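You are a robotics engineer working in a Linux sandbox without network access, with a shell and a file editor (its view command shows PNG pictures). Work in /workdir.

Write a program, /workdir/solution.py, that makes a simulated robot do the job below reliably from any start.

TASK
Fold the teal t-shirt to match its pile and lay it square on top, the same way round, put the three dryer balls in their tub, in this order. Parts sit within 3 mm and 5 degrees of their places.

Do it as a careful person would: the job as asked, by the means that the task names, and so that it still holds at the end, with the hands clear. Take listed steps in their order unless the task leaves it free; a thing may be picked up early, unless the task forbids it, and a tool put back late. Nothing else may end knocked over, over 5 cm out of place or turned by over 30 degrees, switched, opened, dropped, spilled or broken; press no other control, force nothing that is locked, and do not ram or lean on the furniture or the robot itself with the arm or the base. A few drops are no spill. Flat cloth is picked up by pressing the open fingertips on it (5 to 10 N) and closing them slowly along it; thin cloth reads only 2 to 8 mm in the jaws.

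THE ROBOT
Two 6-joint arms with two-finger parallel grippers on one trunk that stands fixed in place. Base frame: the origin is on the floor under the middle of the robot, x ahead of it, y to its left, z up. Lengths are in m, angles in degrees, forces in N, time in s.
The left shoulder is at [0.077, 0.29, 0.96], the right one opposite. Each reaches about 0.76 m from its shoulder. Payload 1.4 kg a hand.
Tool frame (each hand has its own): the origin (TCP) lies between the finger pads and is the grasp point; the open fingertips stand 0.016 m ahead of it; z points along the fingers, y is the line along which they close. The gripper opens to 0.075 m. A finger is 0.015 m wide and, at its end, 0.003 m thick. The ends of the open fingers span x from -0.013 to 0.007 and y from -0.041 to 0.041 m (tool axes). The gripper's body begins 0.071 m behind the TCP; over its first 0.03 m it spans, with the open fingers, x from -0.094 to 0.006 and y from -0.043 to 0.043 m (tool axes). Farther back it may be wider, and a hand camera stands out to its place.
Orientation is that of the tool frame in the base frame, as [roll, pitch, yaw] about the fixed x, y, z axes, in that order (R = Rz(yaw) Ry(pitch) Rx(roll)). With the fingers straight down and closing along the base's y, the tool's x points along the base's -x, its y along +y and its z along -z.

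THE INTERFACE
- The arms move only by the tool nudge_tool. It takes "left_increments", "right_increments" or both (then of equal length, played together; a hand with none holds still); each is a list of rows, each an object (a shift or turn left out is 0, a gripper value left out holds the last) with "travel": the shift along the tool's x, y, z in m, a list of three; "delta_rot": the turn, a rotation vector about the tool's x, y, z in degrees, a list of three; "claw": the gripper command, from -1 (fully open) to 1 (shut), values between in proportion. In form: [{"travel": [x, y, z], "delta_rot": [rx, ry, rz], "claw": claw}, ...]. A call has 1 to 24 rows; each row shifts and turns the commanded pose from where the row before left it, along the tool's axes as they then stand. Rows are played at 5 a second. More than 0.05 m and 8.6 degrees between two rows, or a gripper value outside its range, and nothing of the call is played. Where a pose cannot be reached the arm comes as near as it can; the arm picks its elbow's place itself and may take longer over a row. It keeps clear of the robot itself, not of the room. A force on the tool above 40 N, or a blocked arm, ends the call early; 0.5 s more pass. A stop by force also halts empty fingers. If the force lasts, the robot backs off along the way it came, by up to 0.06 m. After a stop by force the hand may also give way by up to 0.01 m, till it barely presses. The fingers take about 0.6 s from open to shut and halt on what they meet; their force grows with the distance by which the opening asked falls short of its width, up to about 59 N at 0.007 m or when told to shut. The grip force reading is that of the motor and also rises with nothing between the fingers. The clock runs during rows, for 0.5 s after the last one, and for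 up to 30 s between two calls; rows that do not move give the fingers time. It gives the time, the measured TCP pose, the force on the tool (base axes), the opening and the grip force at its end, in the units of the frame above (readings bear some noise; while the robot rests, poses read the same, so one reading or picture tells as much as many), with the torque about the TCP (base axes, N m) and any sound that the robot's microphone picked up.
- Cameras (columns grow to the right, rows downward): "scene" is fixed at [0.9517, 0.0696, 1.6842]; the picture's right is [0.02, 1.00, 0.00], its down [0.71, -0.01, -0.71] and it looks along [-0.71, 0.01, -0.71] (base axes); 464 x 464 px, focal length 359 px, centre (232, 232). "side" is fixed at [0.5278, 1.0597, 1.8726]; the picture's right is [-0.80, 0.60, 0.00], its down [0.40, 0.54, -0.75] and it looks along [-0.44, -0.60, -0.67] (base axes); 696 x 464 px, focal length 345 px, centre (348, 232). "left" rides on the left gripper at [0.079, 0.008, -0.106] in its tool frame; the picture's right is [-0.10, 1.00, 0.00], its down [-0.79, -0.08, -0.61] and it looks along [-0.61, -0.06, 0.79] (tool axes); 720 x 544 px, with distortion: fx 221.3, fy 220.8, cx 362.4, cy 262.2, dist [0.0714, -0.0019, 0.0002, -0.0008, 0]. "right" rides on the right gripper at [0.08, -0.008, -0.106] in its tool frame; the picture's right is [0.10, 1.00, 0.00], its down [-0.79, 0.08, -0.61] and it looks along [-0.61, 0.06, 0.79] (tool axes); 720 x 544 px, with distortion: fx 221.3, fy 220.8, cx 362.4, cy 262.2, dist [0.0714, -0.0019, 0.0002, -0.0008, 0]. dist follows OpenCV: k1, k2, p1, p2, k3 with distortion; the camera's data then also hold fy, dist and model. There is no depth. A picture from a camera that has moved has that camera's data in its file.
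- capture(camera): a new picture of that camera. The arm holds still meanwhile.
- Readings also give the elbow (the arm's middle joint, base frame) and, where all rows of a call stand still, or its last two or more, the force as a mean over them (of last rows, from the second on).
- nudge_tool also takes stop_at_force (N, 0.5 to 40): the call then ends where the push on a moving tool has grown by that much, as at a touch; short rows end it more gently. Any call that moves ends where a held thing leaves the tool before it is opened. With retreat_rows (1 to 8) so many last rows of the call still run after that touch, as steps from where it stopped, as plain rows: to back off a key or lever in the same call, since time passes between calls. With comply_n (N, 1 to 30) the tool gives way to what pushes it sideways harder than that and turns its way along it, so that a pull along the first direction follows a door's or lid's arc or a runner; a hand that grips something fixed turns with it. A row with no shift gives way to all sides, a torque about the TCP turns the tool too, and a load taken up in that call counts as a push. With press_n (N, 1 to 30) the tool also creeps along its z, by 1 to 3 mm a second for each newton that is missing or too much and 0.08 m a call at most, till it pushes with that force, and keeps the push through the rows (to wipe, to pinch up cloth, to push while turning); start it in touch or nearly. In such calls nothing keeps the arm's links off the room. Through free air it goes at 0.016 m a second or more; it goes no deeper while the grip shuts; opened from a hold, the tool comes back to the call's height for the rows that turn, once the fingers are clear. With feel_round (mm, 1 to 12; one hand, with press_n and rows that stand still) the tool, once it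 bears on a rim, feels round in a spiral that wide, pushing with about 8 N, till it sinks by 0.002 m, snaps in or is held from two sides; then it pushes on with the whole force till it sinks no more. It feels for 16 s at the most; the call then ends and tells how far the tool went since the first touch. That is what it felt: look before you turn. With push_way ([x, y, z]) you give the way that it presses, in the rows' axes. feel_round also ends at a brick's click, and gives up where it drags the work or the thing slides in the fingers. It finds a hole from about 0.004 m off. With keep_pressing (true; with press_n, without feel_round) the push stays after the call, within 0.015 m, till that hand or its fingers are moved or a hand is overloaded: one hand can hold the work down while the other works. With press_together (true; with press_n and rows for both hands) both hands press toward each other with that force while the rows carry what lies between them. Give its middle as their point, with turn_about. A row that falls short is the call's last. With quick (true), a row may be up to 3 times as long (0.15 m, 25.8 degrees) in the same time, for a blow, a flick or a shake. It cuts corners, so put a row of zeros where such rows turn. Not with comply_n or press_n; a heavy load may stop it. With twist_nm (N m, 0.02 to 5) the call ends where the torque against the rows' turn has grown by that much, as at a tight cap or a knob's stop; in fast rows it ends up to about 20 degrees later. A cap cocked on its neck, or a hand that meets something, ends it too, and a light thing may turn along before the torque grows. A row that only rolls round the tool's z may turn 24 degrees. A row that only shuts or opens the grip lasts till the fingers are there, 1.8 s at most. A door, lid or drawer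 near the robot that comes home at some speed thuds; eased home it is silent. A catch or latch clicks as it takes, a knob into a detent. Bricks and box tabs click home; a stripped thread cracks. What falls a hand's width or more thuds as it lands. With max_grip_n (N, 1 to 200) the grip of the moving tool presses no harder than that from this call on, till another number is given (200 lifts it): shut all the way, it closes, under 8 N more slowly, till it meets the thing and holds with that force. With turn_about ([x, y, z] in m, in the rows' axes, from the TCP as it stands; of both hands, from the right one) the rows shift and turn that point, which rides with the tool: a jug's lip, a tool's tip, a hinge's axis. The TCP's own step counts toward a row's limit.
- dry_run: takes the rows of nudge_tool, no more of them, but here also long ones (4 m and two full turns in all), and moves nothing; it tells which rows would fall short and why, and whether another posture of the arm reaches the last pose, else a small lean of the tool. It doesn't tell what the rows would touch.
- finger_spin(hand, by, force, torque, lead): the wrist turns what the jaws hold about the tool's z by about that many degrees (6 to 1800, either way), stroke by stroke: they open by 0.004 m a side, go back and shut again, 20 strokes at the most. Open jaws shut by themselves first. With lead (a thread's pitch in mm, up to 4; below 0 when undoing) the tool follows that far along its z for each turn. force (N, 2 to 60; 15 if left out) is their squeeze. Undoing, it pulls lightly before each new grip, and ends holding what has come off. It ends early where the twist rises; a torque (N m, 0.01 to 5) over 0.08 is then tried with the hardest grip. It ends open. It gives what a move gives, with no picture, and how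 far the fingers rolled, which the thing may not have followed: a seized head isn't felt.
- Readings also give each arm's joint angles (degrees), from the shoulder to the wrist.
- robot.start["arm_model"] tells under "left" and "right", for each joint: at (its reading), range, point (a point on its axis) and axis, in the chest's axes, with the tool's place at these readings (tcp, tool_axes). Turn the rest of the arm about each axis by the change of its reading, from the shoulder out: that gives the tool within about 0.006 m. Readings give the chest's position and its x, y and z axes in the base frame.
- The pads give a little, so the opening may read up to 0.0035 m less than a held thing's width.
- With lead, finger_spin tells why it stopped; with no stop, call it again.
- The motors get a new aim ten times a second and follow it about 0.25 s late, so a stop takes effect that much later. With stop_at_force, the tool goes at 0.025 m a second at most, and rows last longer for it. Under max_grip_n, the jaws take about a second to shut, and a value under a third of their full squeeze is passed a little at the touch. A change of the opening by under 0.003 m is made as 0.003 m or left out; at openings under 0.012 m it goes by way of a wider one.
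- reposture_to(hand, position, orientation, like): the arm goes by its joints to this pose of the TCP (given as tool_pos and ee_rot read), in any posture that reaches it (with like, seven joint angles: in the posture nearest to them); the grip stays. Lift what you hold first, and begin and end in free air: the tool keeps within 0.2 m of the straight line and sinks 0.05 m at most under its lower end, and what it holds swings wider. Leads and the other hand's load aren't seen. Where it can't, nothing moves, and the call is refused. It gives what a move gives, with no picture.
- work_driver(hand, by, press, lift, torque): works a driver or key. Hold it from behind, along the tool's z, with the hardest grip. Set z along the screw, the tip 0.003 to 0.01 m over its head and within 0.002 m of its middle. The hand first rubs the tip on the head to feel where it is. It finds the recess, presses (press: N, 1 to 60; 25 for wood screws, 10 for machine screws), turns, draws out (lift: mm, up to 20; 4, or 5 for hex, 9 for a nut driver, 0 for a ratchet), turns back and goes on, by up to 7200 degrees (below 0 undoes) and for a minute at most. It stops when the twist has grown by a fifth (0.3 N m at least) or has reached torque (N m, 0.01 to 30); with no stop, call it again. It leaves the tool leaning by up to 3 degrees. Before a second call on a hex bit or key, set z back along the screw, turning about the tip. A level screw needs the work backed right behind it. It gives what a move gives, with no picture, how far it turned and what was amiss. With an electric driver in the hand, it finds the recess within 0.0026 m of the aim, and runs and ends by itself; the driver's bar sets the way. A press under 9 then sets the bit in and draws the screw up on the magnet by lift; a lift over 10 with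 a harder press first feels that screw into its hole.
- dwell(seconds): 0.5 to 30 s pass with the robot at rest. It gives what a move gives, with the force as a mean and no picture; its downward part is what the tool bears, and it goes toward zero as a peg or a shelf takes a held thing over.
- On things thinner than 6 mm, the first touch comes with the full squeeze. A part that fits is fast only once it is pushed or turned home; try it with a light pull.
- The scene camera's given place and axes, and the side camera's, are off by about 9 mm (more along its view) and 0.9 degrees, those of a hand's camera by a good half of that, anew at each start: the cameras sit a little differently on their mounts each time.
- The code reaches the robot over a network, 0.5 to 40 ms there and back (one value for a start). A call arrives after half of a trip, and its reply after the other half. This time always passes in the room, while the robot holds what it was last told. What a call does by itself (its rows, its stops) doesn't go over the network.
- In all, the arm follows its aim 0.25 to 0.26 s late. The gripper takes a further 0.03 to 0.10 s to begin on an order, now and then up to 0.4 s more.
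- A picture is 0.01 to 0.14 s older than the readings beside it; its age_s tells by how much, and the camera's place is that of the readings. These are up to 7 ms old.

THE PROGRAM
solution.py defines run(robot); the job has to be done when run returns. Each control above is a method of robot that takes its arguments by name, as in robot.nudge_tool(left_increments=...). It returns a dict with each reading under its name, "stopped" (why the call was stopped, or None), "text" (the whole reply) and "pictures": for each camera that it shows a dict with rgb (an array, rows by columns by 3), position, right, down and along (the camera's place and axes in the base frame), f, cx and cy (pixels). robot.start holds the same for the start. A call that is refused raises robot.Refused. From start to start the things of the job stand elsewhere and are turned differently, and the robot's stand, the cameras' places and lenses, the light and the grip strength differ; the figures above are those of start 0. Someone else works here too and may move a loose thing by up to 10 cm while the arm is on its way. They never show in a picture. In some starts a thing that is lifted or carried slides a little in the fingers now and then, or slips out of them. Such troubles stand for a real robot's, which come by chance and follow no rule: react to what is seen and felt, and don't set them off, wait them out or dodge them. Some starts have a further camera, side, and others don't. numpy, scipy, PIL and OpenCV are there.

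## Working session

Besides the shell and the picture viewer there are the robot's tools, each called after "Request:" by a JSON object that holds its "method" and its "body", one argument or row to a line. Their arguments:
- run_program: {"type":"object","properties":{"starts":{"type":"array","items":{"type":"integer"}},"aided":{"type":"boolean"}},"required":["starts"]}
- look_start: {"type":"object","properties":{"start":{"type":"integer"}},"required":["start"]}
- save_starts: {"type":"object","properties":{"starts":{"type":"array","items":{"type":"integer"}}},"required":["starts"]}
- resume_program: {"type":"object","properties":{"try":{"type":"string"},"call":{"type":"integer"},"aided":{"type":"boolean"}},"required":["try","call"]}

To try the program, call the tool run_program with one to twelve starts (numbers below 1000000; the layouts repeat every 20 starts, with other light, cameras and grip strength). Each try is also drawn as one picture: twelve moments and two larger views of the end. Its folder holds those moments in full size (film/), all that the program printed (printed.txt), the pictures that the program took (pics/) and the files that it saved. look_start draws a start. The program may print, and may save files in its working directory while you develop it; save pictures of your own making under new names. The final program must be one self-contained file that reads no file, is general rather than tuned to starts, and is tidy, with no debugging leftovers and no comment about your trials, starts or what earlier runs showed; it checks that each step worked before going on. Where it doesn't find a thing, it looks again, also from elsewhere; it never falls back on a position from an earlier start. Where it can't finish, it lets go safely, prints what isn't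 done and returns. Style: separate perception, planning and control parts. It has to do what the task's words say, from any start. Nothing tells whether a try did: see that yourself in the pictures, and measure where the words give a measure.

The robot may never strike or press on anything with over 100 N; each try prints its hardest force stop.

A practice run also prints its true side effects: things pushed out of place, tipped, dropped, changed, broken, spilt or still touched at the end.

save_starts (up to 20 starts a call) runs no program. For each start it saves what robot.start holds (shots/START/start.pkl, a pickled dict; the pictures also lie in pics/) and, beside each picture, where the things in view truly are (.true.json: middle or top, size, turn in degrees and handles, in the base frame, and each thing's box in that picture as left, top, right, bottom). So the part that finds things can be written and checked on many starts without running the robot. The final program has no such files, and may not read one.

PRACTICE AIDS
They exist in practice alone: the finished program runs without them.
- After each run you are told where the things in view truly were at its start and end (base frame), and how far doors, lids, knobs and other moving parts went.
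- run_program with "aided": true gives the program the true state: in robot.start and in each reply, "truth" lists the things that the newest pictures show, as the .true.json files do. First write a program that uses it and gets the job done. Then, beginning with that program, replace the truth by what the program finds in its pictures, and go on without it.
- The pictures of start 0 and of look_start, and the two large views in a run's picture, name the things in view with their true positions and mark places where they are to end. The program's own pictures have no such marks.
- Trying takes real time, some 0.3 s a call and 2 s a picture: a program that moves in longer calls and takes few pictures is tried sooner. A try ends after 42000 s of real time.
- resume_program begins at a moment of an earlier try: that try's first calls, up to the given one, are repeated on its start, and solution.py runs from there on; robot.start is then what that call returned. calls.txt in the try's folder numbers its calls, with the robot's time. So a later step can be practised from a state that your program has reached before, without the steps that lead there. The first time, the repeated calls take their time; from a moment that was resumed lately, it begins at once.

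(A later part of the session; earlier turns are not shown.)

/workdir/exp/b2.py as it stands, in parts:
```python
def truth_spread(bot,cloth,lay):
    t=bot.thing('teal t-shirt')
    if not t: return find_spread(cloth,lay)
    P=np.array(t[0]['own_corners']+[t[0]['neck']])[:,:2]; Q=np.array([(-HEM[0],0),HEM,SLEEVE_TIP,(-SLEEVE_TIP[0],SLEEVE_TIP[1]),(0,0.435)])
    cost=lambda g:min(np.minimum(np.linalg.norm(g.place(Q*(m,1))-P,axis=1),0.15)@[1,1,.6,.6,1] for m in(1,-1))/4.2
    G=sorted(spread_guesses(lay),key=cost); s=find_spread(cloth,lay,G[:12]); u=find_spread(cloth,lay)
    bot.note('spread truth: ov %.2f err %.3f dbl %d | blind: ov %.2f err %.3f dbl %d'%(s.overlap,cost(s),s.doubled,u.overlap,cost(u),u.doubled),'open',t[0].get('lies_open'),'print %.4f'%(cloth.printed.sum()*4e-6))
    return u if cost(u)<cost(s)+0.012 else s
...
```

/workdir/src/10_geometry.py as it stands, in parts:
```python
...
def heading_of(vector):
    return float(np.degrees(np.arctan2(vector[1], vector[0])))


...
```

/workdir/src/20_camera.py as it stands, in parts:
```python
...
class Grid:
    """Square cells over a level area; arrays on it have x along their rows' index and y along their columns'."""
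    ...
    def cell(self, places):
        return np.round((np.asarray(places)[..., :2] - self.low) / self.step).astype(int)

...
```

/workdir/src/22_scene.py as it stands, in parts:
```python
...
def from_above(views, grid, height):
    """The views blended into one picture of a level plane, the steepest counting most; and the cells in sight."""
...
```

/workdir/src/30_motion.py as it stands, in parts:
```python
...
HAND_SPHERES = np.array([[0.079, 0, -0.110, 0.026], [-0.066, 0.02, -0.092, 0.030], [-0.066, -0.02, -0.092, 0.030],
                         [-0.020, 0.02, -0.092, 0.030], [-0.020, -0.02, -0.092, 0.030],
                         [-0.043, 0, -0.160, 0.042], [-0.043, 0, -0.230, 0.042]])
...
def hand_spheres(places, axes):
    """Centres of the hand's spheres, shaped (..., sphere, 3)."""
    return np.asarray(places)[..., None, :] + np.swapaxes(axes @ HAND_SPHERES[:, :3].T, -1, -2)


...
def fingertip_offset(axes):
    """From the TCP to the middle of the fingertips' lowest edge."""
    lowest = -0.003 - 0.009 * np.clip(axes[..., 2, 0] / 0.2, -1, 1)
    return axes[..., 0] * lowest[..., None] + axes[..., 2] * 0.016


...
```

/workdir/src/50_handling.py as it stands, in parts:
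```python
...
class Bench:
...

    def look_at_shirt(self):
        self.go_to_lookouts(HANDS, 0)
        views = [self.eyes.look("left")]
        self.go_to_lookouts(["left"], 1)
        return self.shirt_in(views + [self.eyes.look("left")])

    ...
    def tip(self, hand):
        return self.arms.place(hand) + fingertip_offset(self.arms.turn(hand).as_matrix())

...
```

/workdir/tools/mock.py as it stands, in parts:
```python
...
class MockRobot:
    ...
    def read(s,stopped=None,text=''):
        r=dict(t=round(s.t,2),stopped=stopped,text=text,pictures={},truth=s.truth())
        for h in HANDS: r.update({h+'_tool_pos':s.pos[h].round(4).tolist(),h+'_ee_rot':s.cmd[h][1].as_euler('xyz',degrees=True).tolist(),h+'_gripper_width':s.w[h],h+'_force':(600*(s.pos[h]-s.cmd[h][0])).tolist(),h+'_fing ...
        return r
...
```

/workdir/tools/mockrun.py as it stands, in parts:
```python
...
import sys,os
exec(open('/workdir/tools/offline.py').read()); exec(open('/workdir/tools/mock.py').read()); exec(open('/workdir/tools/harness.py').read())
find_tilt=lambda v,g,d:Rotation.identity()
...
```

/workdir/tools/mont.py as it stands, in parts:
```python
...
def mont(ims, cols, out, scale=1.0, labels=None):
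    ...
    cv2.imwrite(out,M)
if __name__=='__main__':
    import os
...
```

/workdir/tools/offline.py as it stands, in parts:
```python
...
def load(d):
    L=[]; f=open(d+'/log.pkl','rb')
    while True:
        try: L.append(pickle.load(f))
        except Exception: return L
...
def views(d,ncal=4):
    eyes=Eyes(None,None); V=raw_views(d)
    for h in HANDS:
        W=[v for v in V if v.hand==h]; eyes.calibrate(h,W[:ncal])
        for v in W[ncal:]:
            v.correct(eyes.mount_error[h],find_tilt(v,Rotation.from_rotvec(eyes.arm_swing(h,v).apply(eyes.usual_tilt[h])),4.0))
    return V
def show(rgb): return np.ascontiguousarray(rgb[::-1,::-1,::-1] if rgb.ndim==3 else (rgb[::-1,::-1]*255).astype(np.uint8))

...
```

```bash
cd /workdir; cat > tools/tops.py <<'E'
"tops.py out.png ncols scale dir [dir..]: every changed look at the shirt, from above, truth marked"
import sys
exec(open('/workdir/tools/offline.py').read())
def looks(d,g=Grid((0.12,-0.25),(0.78,0.62),0.002)):
    c=d+'/views.pkl'
    V=views(d,2); out=[]; last=None
    W=[v for v in V if 'look_at_shirt' in v.stack]
    for a,b in zip(W[::2],W[1::2]):
        t=[x for x in (b.truth or a.truth or []) if x['name']=='teal t-shirt']; P=np.array(t[0]['own_corners']+[t[0]['neck']]) if t else None
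        if P is not None and last is not None and abs(P-last).max()<0.004: continue
        last=P; out.append((a,b,P))
    return out
if __name__=='__main__':
    g=Grid((0.12,-0.2),(0.78,0.62),0.002); ims=[]; L=[]
    for d in sys.argv[4:]:
        for a,b,P in looks(d)[1:]:
            im=show(from_above([a,b],g,0.744)[0])
            if P is not None:
                for p,s in zip(P,'HHSSN'):
                    r,c=np.array(g.shape)-1-g.cell(p); cv2.circle(im,(int(c),int(r)),3,(0,0,255),-1); cv2.putText(im,s,(int(c)+3,int(r)-3),0,0.5,(0,0,255),1)
            ims.append(im); L.append(f"{d.split('start')[1]} n{a.n} {[s for s in a.stack if s in ('hold','sides','cross','transport','fold_over','tips')]}")
    mont(ims,int(sys.argv[2]),sys.argv[1],float(sys.argv[3]),L)
E
cat tools/mont.py; (OMP_NUM_THREADS=1 python tools/tops.py view/a.png 5 0.9 runs/008_start{0,1,2,3,4} & OMP_NUM_THREADS=1 python tools/tops.py view/b.png 5 0.9 runs/008_start{5,6,7,8,9,10,11}; wait)
cat > /tmp/t2.py <<'E'
exec(open('/workdir/tools/offline.py').read())
import re
for n in range(12):
    for e in load(f'/workdir/runs/008_start{n}'):
        if e.get('stopped') or 'out of reach' in e.get('text',''):
            t=[l for l in e['text'].split('\n') if 'reach' in l or 'stopped' in l]; print(n,e['n'],e['stack'][-5:-2],' '.join(t)[:260],np.round(e['left_tool_pos'],2),np.round(e['right_tool_pos'],2))
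E
python /tmp/t2.py
```

```text
import sys, cv2, numpy as np
def mont(ims, cols, out, scale=1.0, labels=None):
    ims=[cv2.imread(i) if isinstance(i,str) else i for i in ims]
    ims=[cv2.resize(i,None,fx=scale,fy=scale,interpolation=cv2.INTER_AREA if scale<1 else cv2.INTER_CUBIC) for i in ims]
    h=max(i.shape[0] for i in ims); w=max(i.shape[1] for i in ims)
    rows=(len(ims)+cols-1)//cols
    M=np.zeros((rows*h,cols*w,3),np.uint8)
    for k,i in enumerate(ims):
        if i.ndim==2: i=cv2.cvtColor(i,cv2.COLOR_GRAY2BGR)
        r,c=divmod(k,cols); M[r*h:r*h+i.shape[0],c*w:c*w+i.shape[1]]=i
        if labels: cv2.putText(M,str(labels[k]),(c*w+4,r*h+16),0,0.55,(0,0,0),3); cv2.putText(M,str(labels[k]),(c*w+4,r*h+16),0,0.55,(0,255,255),1)
    cv2.imwrite(out,M)
if __name__=='__main__':
    import os
    mont(sys.argv[4:],int(sys.argv[2]),sys.argv[1],float(sys.argv[3]),[os.path.basename(a)[:-4] for a in sys.argv[4:]])
0 95 ['main', 'cross', 'carry'] stopped in row 4 (right hand): the held thing left the tool; the commanded pose is now the measured one [0.39 0.32 0.86] [0.38 0.19 0.85]
1 97 ['run', 'main', 'let_go'] left hand out of reach, approached as far as the arm can: row 1 (row 1: the arm is stretched; short by 0.0 m and 3.0 degrees) [ 0.65 -0.06  0.77] [ 0.31 -0.06  0.76]
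2 50 ['hold', 'pinch', 'pinch'] right hand out of reach, approached as far as the arm can: row 2 (row 2: the arm would meet the robot's body; short by 0.018 m and 0.0 degrees) [0.58 0.56 0.78] [0.25 0.16 0.8 ]
2 62 ['hold', 'pinch', 'pinch'] right hand out of reach, approached as far as the arm can: row 1 (row 1: the arm would meet the robot's body; short by 0.005 m and 0.0 degrees) [0.58 0.56 0.8 ] [0.24 0.16 0.8 ]
2 130 ['cross', 'pinch', 'pinch'] stopped in row 7 (left hand): the force on the tool passed its limit at 51 N (the readings are from after the stop) (hand on the other arm); the commanded pose is now the measured one [0.29 0.36 0.76] [0.25 0.22 0.77]
3 51 ['hold', 'pinch', 'pinch'] right hand out of reach, approached as far as the arm can: row 1 (row 1: the arm would meet the robot's body; short by 0.004 m and 0.0 degrees) [0.59 0.53 0.81] [0.24 0.15 0.81]
3 63 ['hold', 'pinch', 'pinch'] right hand out of reach, approached as far as the arm can: row 1 (row 1: the arm would meet the robot's body; short by 0.01 m and 0.0 degrees) [0.59 0.54 0.8 ] [0.24 0.15 0.81]
5 49 ['hold', 'pinch', 'pinch'] right hand out of reach, approached as far as the arm can: row 1 (row 1: the arm would meet the robot's body; short by 0.005 m and 0.0 degrees) [0.59 0.54 0.81] [0.23 0.16 0.81]
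5 61 ['hold', 'pinch', 'pinch'] right hand out of reach, approached as far as the arm can: row 1 (row 1: the arm would meet the robot's body; short by 0.01 m and 0.0 degrees) [0.58 0.54 0.8 ] [0.23 0.16 0.81]
6 124 ['main', 'cross', 'carry'] stopped in row 5 (right hand): the held thing left the tool; the commanded pose is now the measured one [0.44 0.31 0.92] [0.44 0.18 0.92]
7 72 ['hold', 'pinch', 'pinch'] right hand out of reach, approached as far as the arm can: row 9 (row 9: the arm would meet the robot's body; short by 0.009 m and 0.0 degrees) [ 0.52 -0.07  0.83] [ 0.21 -0.06  0.84]
7 81 ['hold', 'pinch', 'pinch'] stopped in row 7 (left hand): the arm was blocked (arm near the other arm); the commanded pose is now the measured one [ 0.49 -0.01  0.93] [ 0.22 -0.12  0.94]
7 90 ['hold', 'pinch', 'pinch'] right hand out of reach, approached as far as the arm can: row 9 (row 9: the arm would meet the robot's body; short by 0.019 m and 0.0 degrees) [ 0.52 -0.07  0.84] [ 0.21 -0.07  0.85]
7 99 ['hold', 'pinch', 'pinch'] left hand out of reach, approached as far as the arm can: row 6 (row 6: the arm would meet the other arm; short by 0.017 m and 2.0 degrees) right hand out of reach, approached as far as the arm can: row 6 (row 6: the arm would meet the other arm; short by 0.01 [ 0.51 -0.06  0.91] [ 0.21 -0.07  0.91]
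7 108 ['hold', 'pinch', 'pinch'] left hand out of reach, approached as far as the arm can: row 5 (row 5: the arm would meet the other arm; short by 0.007 m and 3.0 degrees) right hand out of reach, approached as far as the arm can: row 5 (row 5: the arm would meet the other arm; short by 0.02 [0.52 0.22 0.94] [0.23 0.17 0.94]
7 117 ['hold', 'pinch', 'pinch'] right hand out of reach, approached as far as the arm can: row 5 (row 5: the arm would meet the other arm; short by 0.013 m and 1.0 degrees) [0.53 0.21 0.94] [0.23 0.18 0.93]
7 126 ['hold', 'pinch', 'pinch'] stopped in row 7 (left hand): the arm was blocked (arm near the other arm); the commanded pose is now the measured one [ 0.5  -0.02  0.93] [ 0.22 -0.1   0.93]
7 135 ['hold', 'pinch', 'pinch'] right hand out of reach, approached as far as the arm can: row 9 (row 9: the arm would meet the robot's body; short by 0.022 m and 0.0 degrees) [ 0.52 -0.08  0.84] [ 0.21 -0.06  0.85]
7 161 ['run', 'main', 'let_go'] right hand out of reach, approached as far as the arm can: row 1 (row 1: the arm can't take that pose from this posture; short by 0.0 m and 3.0 degrees) [0.23 0.21 0.76] [0.24 0.08 0.77]
8 69 ['hold', 'pinch', 'pinch'] left hand out of reach, approached as far as the arm can: row 6 (row 6: the arm would meet the other arm; short by 0.016 m and 2.0 degrees) right hand out of reach, approached as far as the arm can: row 6 (row 6: the arm would meet the other arm; short by 0.01 [ 0.52 -0.06  0.91] [ 0.22 -0.07  0.91]
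8 78 ['hold', 'pinch', 'pinch'] left hand out of reach, approached as far as the arm can: row 6 (row 6: the arm would meet the other arm; short by 0.026 m and 3.0 degrees) right hand out of reach, approached as far as the arm can: row 6 (row 6: the arm would meet the other arm; short by 0.02 [ 0.51 -0.06  0.92] [ 0.22 -0.07  0.92]
9 66 ['hold', 'pinch', 'pinch'] left hand out of reach, approached as far as the arm can: row 4 (row 4: the arm would meet the other arm; short by 0.045 m and 4.0 degrees) right hand out of reach, approached as far as the arm can: row 4 (row 4: the arm would meet the other arm; short by 0.05 [ 0.54 -0.02  0.93] [ 0.3  -0.07  0.93]
9 75 ['hold', 'pinch', 'pinch'] left hand out of reach, approached as far as the arm can: row 4 (row 4: the arm would meet the other arm; short by 0.068 m and 5.0 degrees) right hand out of reach, approached as far as the arm can: row 4 (row 4: the arm would meet the other arm; short by 0.06 [ 0.53 -0.01  0.93] [ 0.3  -0.07  0.93]
10 62 ['hold', 'pinch', 'pinch'] left hand out of reach, approached as far as the arm can: row 6 (row 6: the arm would meet the robot's body; short by 0.007 m and 0.0 degrees) [0.23 0.38 0.76] [ 0.59 -0.01  0.76]
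10 74 ['hold', 'pinch', 'pinch'] left hand out of reach, approached as far as the arm can: row 6 (row 6: the arm would meet the robot's body; short by 0.007 m and 0.0 degrees) [0.23 0.37 0.76] [ 0.59 -0.01  0.76]
10 103 ['hold', 'pinch', 'pinch'] stopped in row 1 (left hand): the force on the tool passed its limit at 67 N (the readings are from after the stop); the commanded pose is now the measured one [0.23 0.32 0.76] [0.51 0.01 0.76]
10 152 ['look', 'look_at_shirt', 'go_to_lookouts'] left hand out of reach, approached as far as the arm can: row 1 (row 1: the arm would meet the other arm; short by 0.022 m and 0.0 degrees) right hand out of reach, approached as far as the arm can: row 1 (row 1: the arm would meet the other arm; short by 0.08 [0.42 0.22 1.07] [0.32 0.19 0.89]
10 153 ['look', 'look_at_shirt', 'go_to_lookouts'] left hand out of reach, approached as far as the arm can: row 1 (row 1: the arm would meet the other arm; short by 0.022 m and 0.0 degrees) right hand out of reach, approached as far as the arm can: row 1 (row 1: the arm would meet the other arm; short by 0.09 [0.42 0.22 1.07] [0.32 0.19 0.89]
11 69 ['hold', 'pinch', 'pinch'] left hand out of reach, approached as far as the arm can: row 4 (row 4: the arm would meet the other arm; short by 0.035 m and 2.0 degrees) right hand out of reach, approached as far as the arm can: row 4 (row 4: the arm would meet the other arm; short by 0.03 [0.49 0.02 0.95] [ 0.27 -0.13  0.96]
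11 78 ['hold', 'pinch', 'pinch'] left hand out of reach, approached as far as the arm can: row 4 (row 4: the arm would meet the other arm; short by 0.038 m and 3.0 degrees) [ 0.52 -0.03  0.92] [ 0.27 -0.04  0.9 ]
11 102 ['cross', 'pinch', 'pinch'] stopped in row 6 (left hand): the force on the tool passed its limit at 58 N (the readings are from after the stop) (hand on the other arm); the commanded pose is now the measured one [0.22 0.19 0.76] [0.22 0.08 0.77]
```

View /workdir/view/a.png

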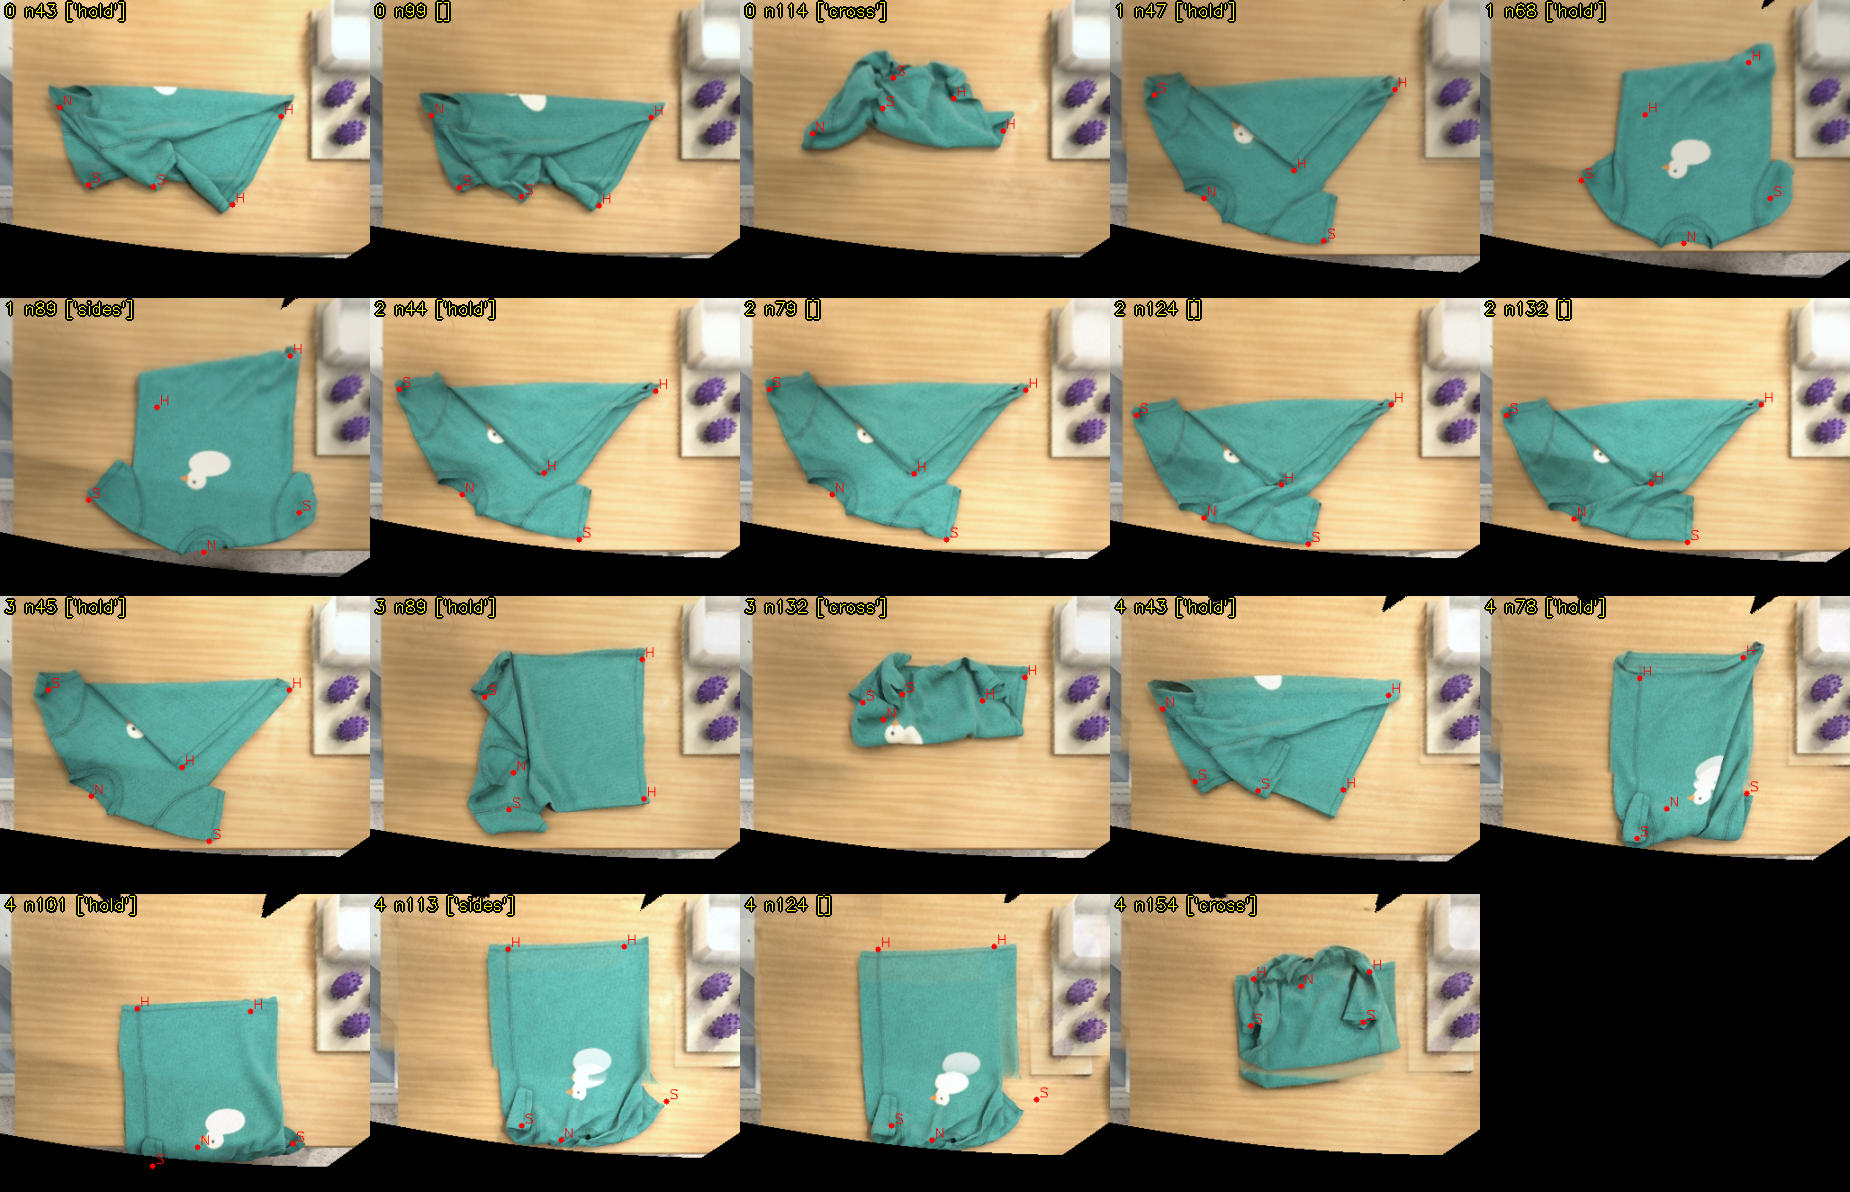

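View /workdir/view/b.png

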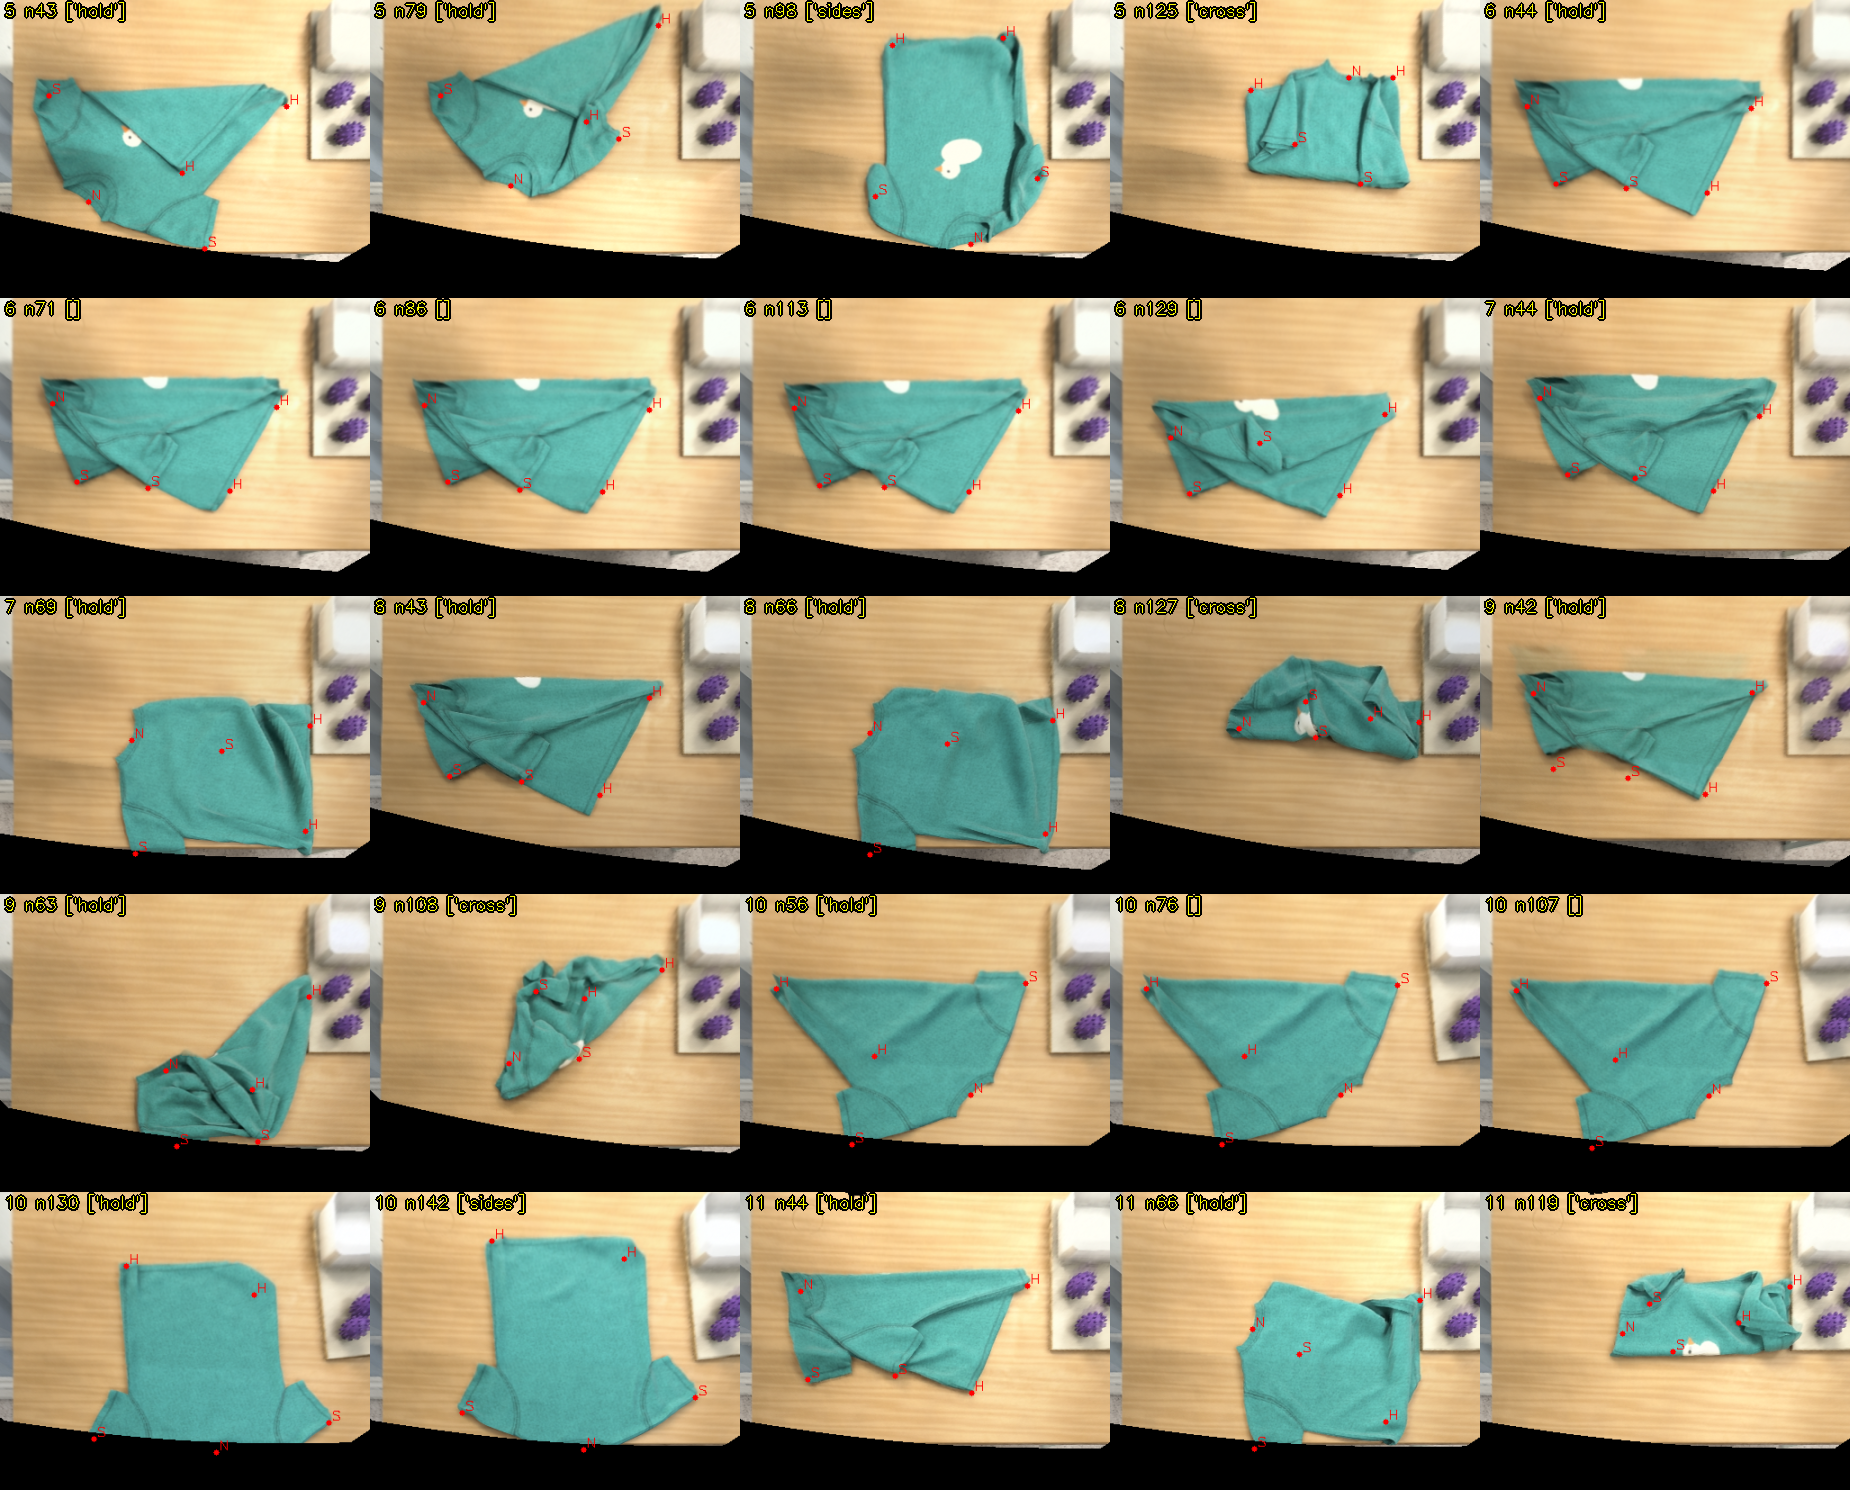

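```bash
cd /workdir; cat > /tmp/t3.py <<'E'
exec(open('/workdir/tools/offline.py').read())
V=views('/workdir/runs/008_start10',2); W=[v for v in V if v.n in(142,144)]; print([v.n for v in V])
g=Grid((0.16,-0.14),(0.72,0.5),0.001); im=show(from_above(W,g,0.744)[0])
t=[x for x in W[-1].truth if x['name']=='teal t-shirt'][0]; print(t)
for x in np.arange(0.2,0.71,0.05):
    r=g.shape[0]-1-g.cell([x,0])[0]; cv2.line(im,(0,r),(12,r),(0,0,0)); cv2.putText(im,'%.2f'%x,(14,r+4),0,0.35,(0,0,0))
for y in np.arange(-0.1,0.5,0.05):
    c=g.shape[1]-1-g.cell([0,y])[1]; cv2.line(im,(c,0),(c,12),(0,0,0)); cv2.putText(im,'%.2f'%y,(c-12,24),0,0.35,(0,0,0))
for p in t['own_corners']+[t['neck']]:
    r,c=np.array(g.shape)-1-g.cell(p); cv2.circle(im,(int(c),int(r)),3,(0,0,255),-1)
last=cv2.imread(sorted(glob.glob('/workdir/runs/008_start10/film/*'))[-1])
mont([im,last],2,'/workdir/view/a.png',1.4)
E
python /tmp/t3.py; tail -22 runs/008_start10/notes.txt | cut -c1-200
```

```text
[2, 3, 5, 6, 17, 19, 21, 26, 33, 38, 42, 56, 58, 60, 61, 64, 66, 68, 70, 72, 73, 76, 78, 80, 82, 84, 86, 88, 90, 92, 94, 96, 98, 100, 101, 107, 109, 111, 113, 115, 116, 124, 126, 130, 132, 134, 135, 142, 144, 146]
{'name': 'teal t-shirt', 'centre': [0.429, 0.167, 0.743], 'corners': [[0.298, 0.424, 0.746], [0.267, -0.03, 0.744], [0.639, 0.018, 0.751], [0.669, 0.361, 0.742]], 'top_z': 0.763, 'own_corners': [[0.673, 0.351, 0.745], [0.632, 0.057, 0.742], [0.324, -0.102, 0.746], [0.29, 0.415, 0.747]], 'lies_open': 0.96, 'neck': [0.209, 0.146, 0.738]}
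         ~~~~^^^^^
  File "solution.py", line 1216, in main
    elif name!='tips': e.look()
                       ~~~~~~^^
  File "solution.py", line 1098, in look
    s.cloth=s.look_at_shirt(); say_truth(s.bot,'seen'); return s.cloth
            ~~~~~~~~~~~~~~~^^
  File "solution.py", line 937, in look_at_shirt
    self.go_to_lookouts(HANDS, 0)
    ~~~~~~~~~~~~~~~~~~~^^^^^^^^^^
  File "solution.py", line 887, in go_to_lookouts
    self.arms.move({hand: [(LOOKOUTS[hand][index][0], attitude(0, LOOKOUTS[hand][index][1]))] for hand in hands},
    ~~~~~~~~~~~~~~^^^^^^^^^^^^^^^^^^^^^^^^^^^^^^^^^^^^^^^^^^^^^^^^^^^^^^^^^^^^^^^^^^^^^^^^^^^^^^^^^^^^^^^^^^^^^^^
                   0.7, opening=FULL_OPENING, rest=1)
                   ^^^^^^^^^^^^^^^^^^^^^^^^^^^^^^^^^^
  File "solution.py", line 839, in move
    self.send({hand: rows[hand][first:first + 24] for hand in rows}, **options)
    ~~~~~~~~~^^^^^^^^^^^^^^^^^^^^^^^^^^^^^^^^^^^^^^^^^^^^^^^^^^^^^^^^^^^^^^^^^^
  File "solution.py", line 859, in send
    raise Trouble(self.reading["stopped"] or "a hand fell short of its aim")
<run_path>.Trouble: stopped in row 1 (left hand): the arm was blocked (arm near the other arm); the commanded pose is now the measured one
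```

View /workdir/view/a.png

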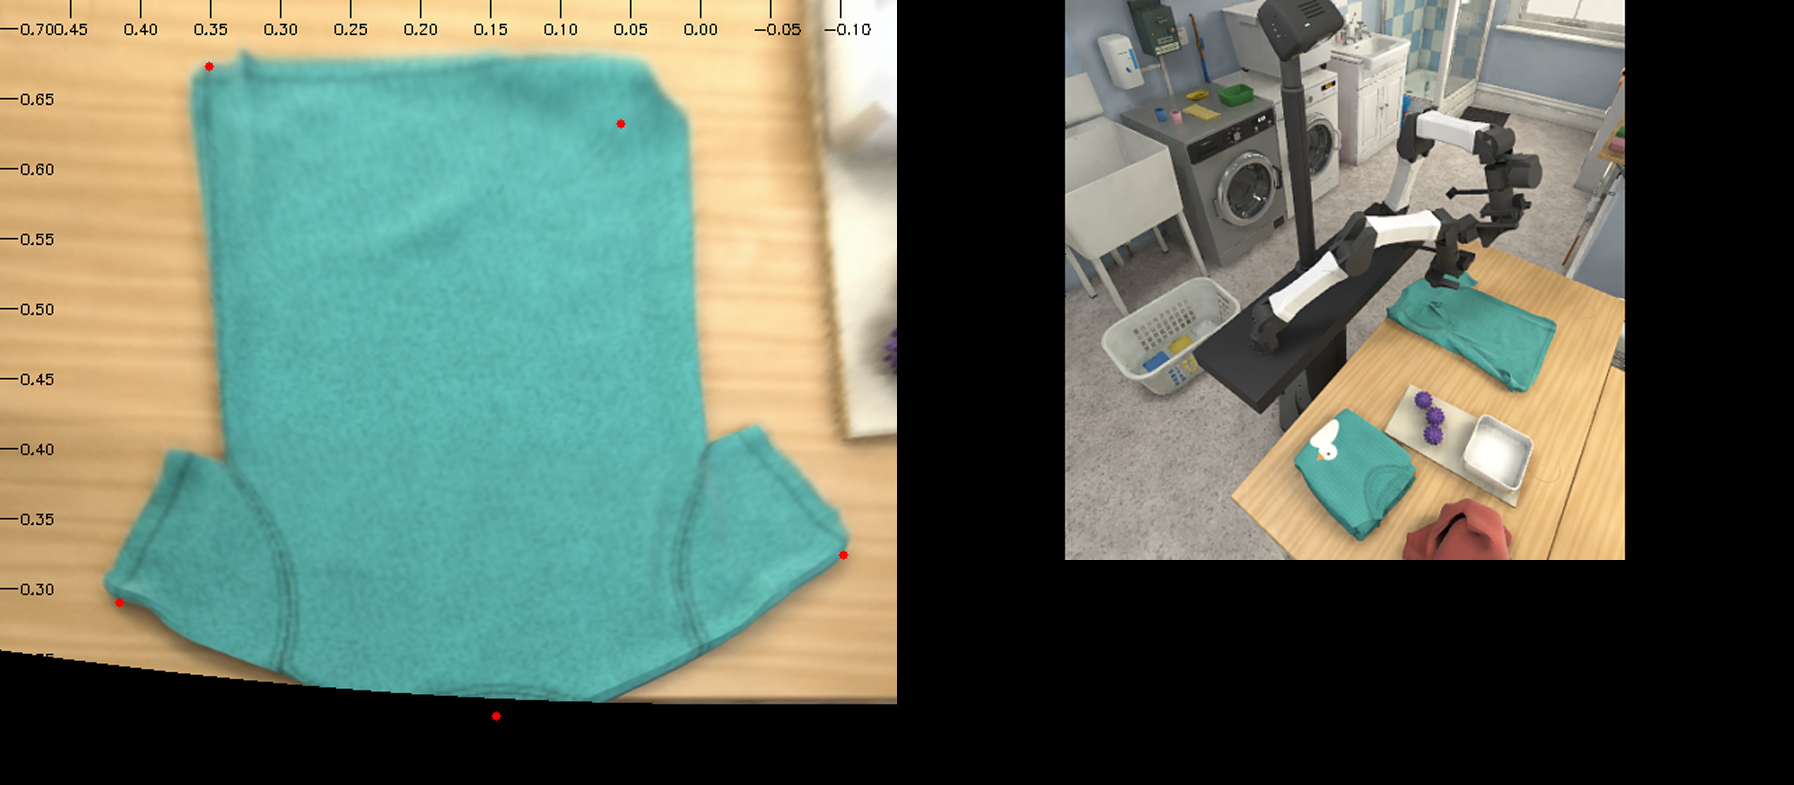

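View /workdir/runs/008_start10/film.png

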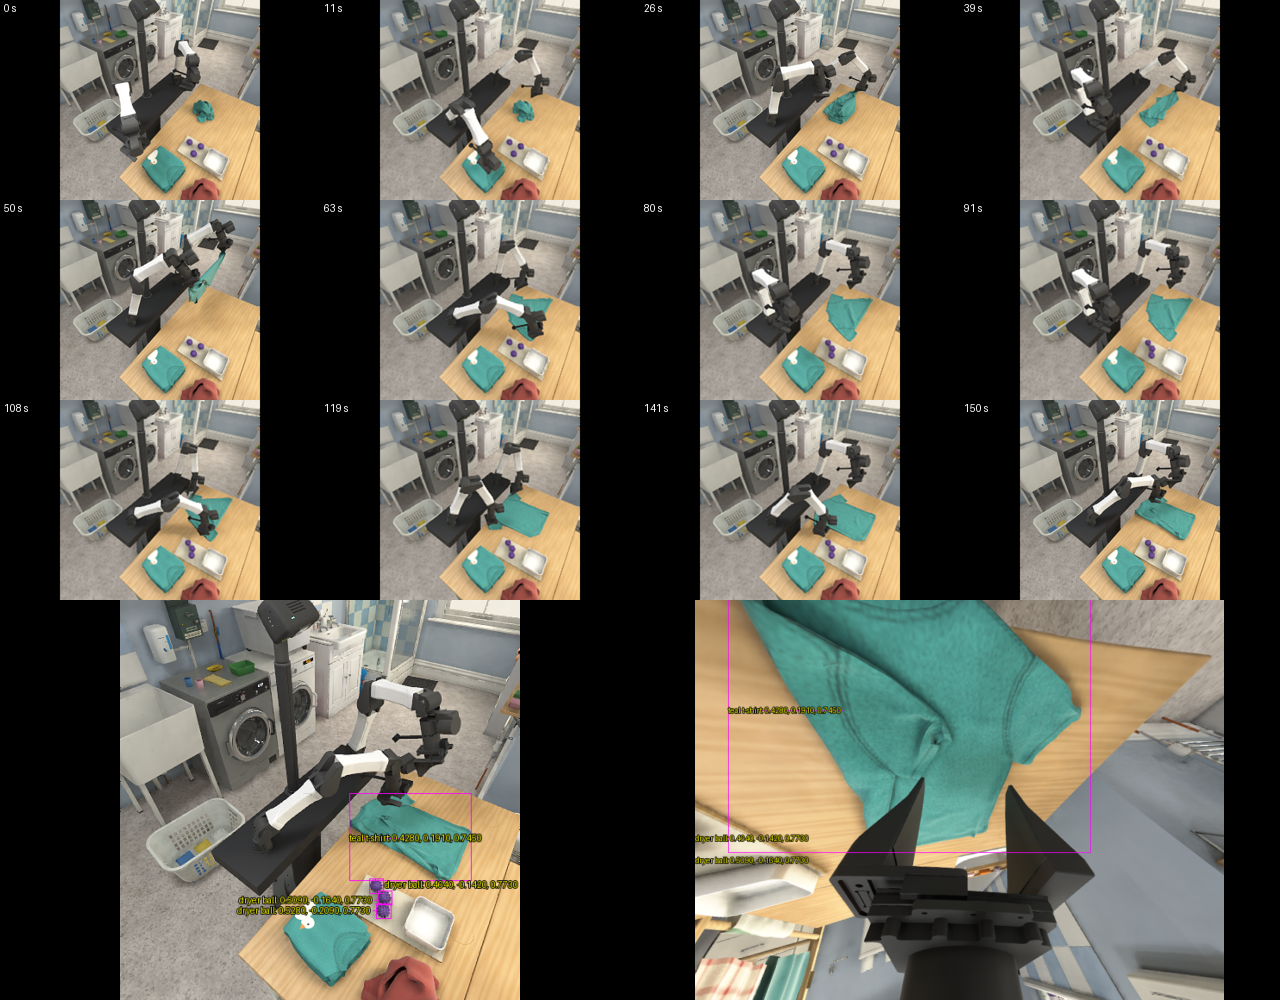

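```bash
cd /workdir; cat > /tmp/t2.py <<'E'
exec(open('/workdir/tools/offline.py').read())
rows=[]
for n in range(12):
    L=load(f'/workdir/runs/008_start{n}'); prev=None
    for e in L:
        if e['name']=='nudge_tool' and e['stack'][-3:]==['pinch','grip','send']:
            for k in e['args']:
                if k.endswith('increments'):
                    h=k.split('_')[0]; R=Rotation.from_euler('xyz',prev[h+'_ee_rot'],degrees=True); p=np.array(prev[h+'_tool_pos']); tip=p+fingertip_offset(R.as_matrix())
                    lean=np.degrees(np.arccos(-R.apply([0,0,1])[2])); f=R.inv().apply([0,0,-1])
                    rows.append((e[h+'_gripper_width'],n,e['n'],h,[s for s in e['stack'] if s in('tips','hold','sides','cross','transport')][-1],tip.round(3),round(lean),np.sign(f[0]),round(heading_of(R.apply([0,1,0]))-90),np.round(prev[h+'_force']),round(e['t']-prev['t'],1),e['stopped'] and 'STOP'))
        if 'left_tool_pos' in e: prev=e
for r in sorted(rows,key=lambda r:r[0])[:26]: print(*r)
print(len(rows)); print(np.quantile([r[0] for r in rows],[.1,.25,.5,.75,.9]), np.quantile([r[-2] for r in rows],[.1,.25,.5,.75,.9]))
for r in rows:
    if r[6]>28 and r[0]>0.0015: print(*r)
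L=load('/workdir/runs/008_start10'); B=np.array([(0.55,-0.11,0.773),(0.535,-0.19,0.773),(0.47,-0.13,0.773)])
for e in L:
    if e.get('n',0) in range(57,66) and 'right_tool_pos' in e:
        R=Rotation.from_euler('xyz',e['right_ee_rot'],degrees=True); S=hand_spheres(np.array(e['right_tool_pos']),R.as_matrix())
        print(e['n'],e['name'],np.round(e['right_tool_pos'],3),R.apply([0,0,1]),S[0],(np.linalg.norm(S[:,None]-B,axis=-1).min(1)-HAND_SPHERES[:,3]-0.0245),[t['centre'] for t in e.get('truth') or [] if t['name']=='dryer ball'][:1])
E
python /tmp/t2.py; grep -h -E "hem want|apex|hung" runs/008_start{4,5,10,1,3}/notes.txt | cut -c1-170
```

```text
0.0 1 96 left sides [ 0.656 -0.058  0.756] 52 1.0 -22 [-4.  2.  3.] 1.1 None
0.0 2 75 right hold [ 0.593 -0.001  0.748] 30 1.0 15 [12.  7.  4.] 1.1 None
0.0 2 90 right hold [ 0.593 -0.005  0.748] 33 1.0 15 [-2.  0.  6.] 1.1 None
0.0 4 120 left sides [ 0.676 -0.023  0.758] 52 1.0 -15 [-4.  2.  6.] 1.4 None
0.0 4 135 left sides [ 0.673 -0.023  0.759] 52 1.0 -15 [-1.  0.  4.] 1.1 None
0.0 6 109 right cross [0.325 0.193 0.758] 20 1.0 88 [2. 0. 8.] 2.2 None
0.0 10 103 right hold [0.506 0.006 0.741] 24 1.0 -14 [1. 1. 8.] 0.8 STOP
0.0004 7 160 left cross [0.224 0.212 0.741] 19 1.0 -89 [-9.  1. 26.] 1.2 None
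0.0014 2 31 right tips [0.397 0.04  0.748] 6 1.0 -7 [-6. -6.  6.] 1.3 None
0.0014 3 143 right transport [0.484 0.001 0.745] 10 1.0 12 [2. 1. 4.] 1.3 None
0.0014 4 108 right hold [0.54  0.015 0.739] 28 1.0 37 [-11.  -7.   3.] 1.1 None
0.0014 6 82 right hold [ 0.582 -0.007  0.744] 31 1.0 8 [-5. -3.  3.] 1.2 None
0.0016 1 33 right tips [0.41  0.045 0.743] 7 1.0 -15 [ 1. -1.  5.] 1.2 None
0.0017 0 32 right tips [0.362 0.024 0.746] 0 1.0 -15 [-0.  1.  6.] 1.1 None
0.0017 3 32 right tips [0.396 0.037 0.745] 4 1.0 -15 [-1. -1.  4.] 0.9 None
0.0017 4 24 left tips [0.335 0.265 0.746] 1 0.0 52 [-7.  2. 15.] 1.3 None
0.0017 4 165 right transport [0.422 0.08  0.752] 25 1.0 89 [-4. -5.  7.] 1.3 None
0.0017 8 23 left tips [0.336 0.269 0.741] 1 1.0 52 [ 2.  1. 10.] 1.6 None
0.0018 5 31 right tips [0.43  0.026 0.742] 10 1.0 -8 [-2. -2.  3.] 1.2 None
0.0018 9 22 left tips [0.334 0.27  0.739] 0 1.0 52 [-2.  1.  9.] 1.1 None
0.0019 6 32 right tips [0.356 0.015 0.743] 1 1.0 -22 [2. 0. 5.] 1.5 None
0.0019 7 23 left tips [0.334 0.267 0.743] 0 1.0 52 [-2. -0. 10.] 1.5 None
0.0019 9 31 right tips [0.382 0.021 0.745] 1 1.0 -15 [-0.  1.  6.] 0.9 None
0.002 2 22 left tips [0.449 0.105 0.743] 4 1.0 0 [-0. -1.  4.] 1.3 None
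0.002 3 23 left tips [0.448 0.097 0.742] 4 1.0 0 [ 2. -1.  4.] 1.1 None
0.002 3 76 right hold [ 0.581 -0.01   0.746] 31 1.0 8 [3. 1. 3.] 1.4 None
112
[0.001 0.002 0.002 0.003 0.004] [1.1 1.1 1.3 1.6 2. ]
0.0049 0 125 right transport [0.476 0.211 0.76 ] 42 1.0 77 [3. 3. 5.] 2.1 None
0.0021 1 54 right hold [0.27  0.273 0.745] 34 1.0 75 [4. 6. 1.] 1.7 None
0.002 3 76 right hold [ 0.581 -0.01   0.746] 31 1.0 8 [3. 1. 3.] 1.4 None
0.0025 4 66 right hold [ 0.562 -0.016  0.739] 33 1.0 -15 [ 9.  6. -0.] 1.3 None
0.0021 5 74 right hold [ 0.573 -0.01   0.741] 31 1.0 7 [-9. -6.  4.] 1.1 None
0.0028 5 86 right hold [0.354 0.219 0.743] 34 1.0 -262 [-4. -8.  6.] 1.1 None
0.0024 6 67 right hold [0.593 0.013 0.745] 34 1.0 23 [10.  6.  2.] 1.2 None
0.0037 9 49 right hold [0.377 0.292 0.756] 45 1.0 60 [-3. -6.  7.] 1.8 None
0.0025 10 137 right hold [0.596 0.035 0.746] 38 1.0 37 [4. 3. 2.] 0.9 None
0.002 11 51 right hold [0.368 0.244 0.756] 36 1.0 68 [ -5. -10.   6.] 1.3 None
57 nudge_tool [ 0.259 -0.356  1.071] [ 0.331 -0.007 -0.944] [ 0.148 -0.356  1.149] [0.494 0.435 0.454 0.441 0.459 0.495 0.559] [[0.55, -0.11, 0.773]]
59 nudge_tool [ 0.583 -0.012  0.826] [ 0.504  0.21  -0.838] [ 0.466 -0.06   0.875] [0.073 0.151 0.136 0.121 0.102 0.158 0.214] [[0.55, -0.11, 0.773]]
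62 nudge_tool [ 0.594 -0.006  0.76 ] [ 0.521  0.218 -0.825] [ 0.476 -0.054  0.806] [0.032 0.109 0.088 0.078 0.051 0.099 0.15 ] [[0.55, -0.11, 0.773]]
63 nudge_tool [ 0.264 -0.359  1.066] [ 0.304 -0.023 -0.952] [ 0.155 -0.356  1.147] [0.488 0.427 0.447 0.434 0.453 0.487 0.551] [[0.513, -0.155, 0.773]]
65 nudge_tool [ 0.264 -0.359  1.066] [ 0.306 -0.022 -0.952] [ 0.155 -0.356  1.147] [0.488 0.428 0.447 0.434 0.453 0.488 0.551] [[0.513, -0.155, 0.773]]
38 t=35 hung 0.563 [[36, -2, 116], [36, 8, 94], [38, 42, 95], [34, 27, 95], [34, 49, 113]] 0.21 1.188
73 t=64 hung 0.333 [[34, 3, 124], [34, 29, 121], [29, 22, 86], [42, 1, 88], [38, 20, 80]] 0.14 1.252
95 t=85 hung 0.379 [[34, 12, 86], [41, 36, 86], [29, 35, 108], [37, 4, 115], [34, 25, 107]] 0.2 1.174
149 t=138 apex 0.185 [[59, 4, 74], [58, 30, 74], [32, 33, 83], [22, 6, 82], [25, 19, 93]] 0.61 0.956
149 t=138 hem want 0.300 got 0.314
38 t=35 hung 0.545 [[38, -2, 115], [34, 21, 100], [34, 52, 117], [36, 16, 83], [36, 42, 92]] 0.17 1.189
92 t=90 hung 0.248 [[40, 3, 78], [39, 30, 81], [34, 38, 116], [34, -2, 106], [32, 13, 120]] 0.14 1.237
120 t=116 apex 0.220 [[61, -1, 75], [58, 31, 74], [22, 24, 82], [25, 5, 75], [26, 11, 96]] 0.61 0.977
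120 t=116 hem want 0.300 got 0.321
51 t=50 hung 0.561 [[36, 53, 117], [37, 31, 98], [36, -3, 117], [34, 36, 83], [35, 10, 94]] 0.17 1.188
124 t=113 hung 0.427 [[39, 37, 81], [37, 7, 78], [35, -8, 113], [35, 43, 120], [30, 16, 116]] 0.17 1.214
42 t=38 hung 0.558 [[34, -4, 117], [34, 19, 100], [34, 50, 115], [39, 13, 84], [37, 39, 92]] 0.16 1.186
61 t=57 hung 0.307 [[40, 1, 81], [42, 27, 79], [34, 39, 111], [28, 0, 114], [32, 19, 122]] 0.15 1.238
82 t=77 hung 0.380 [[38, -1, 80], [39, 30, 79], [33, 42, 114], [34, -4, 115], [31, 18, 118]] 0.18 1.214
40 t=35 hung 0.555 [[36, -3, 116], [35, 20, 99], [34, 51, 116], [36, 14, 83], [37, 40, 92]] 0.14 1.182
84 t=75 hung 0.324 [[35, 2, 123], [34, 2, 91], [39, 27, 78], [34, 36, 113], [35, 29, 97]] 0.12 1.238
127 t=113 apex 0.110 [[59, -1, 75], [29, 6, 78], [29, 26, 80], [54, 35, 76], [37, 30, 77]] 0.63 0.868
127 t=113 hem want 0.300 got 0.120
```

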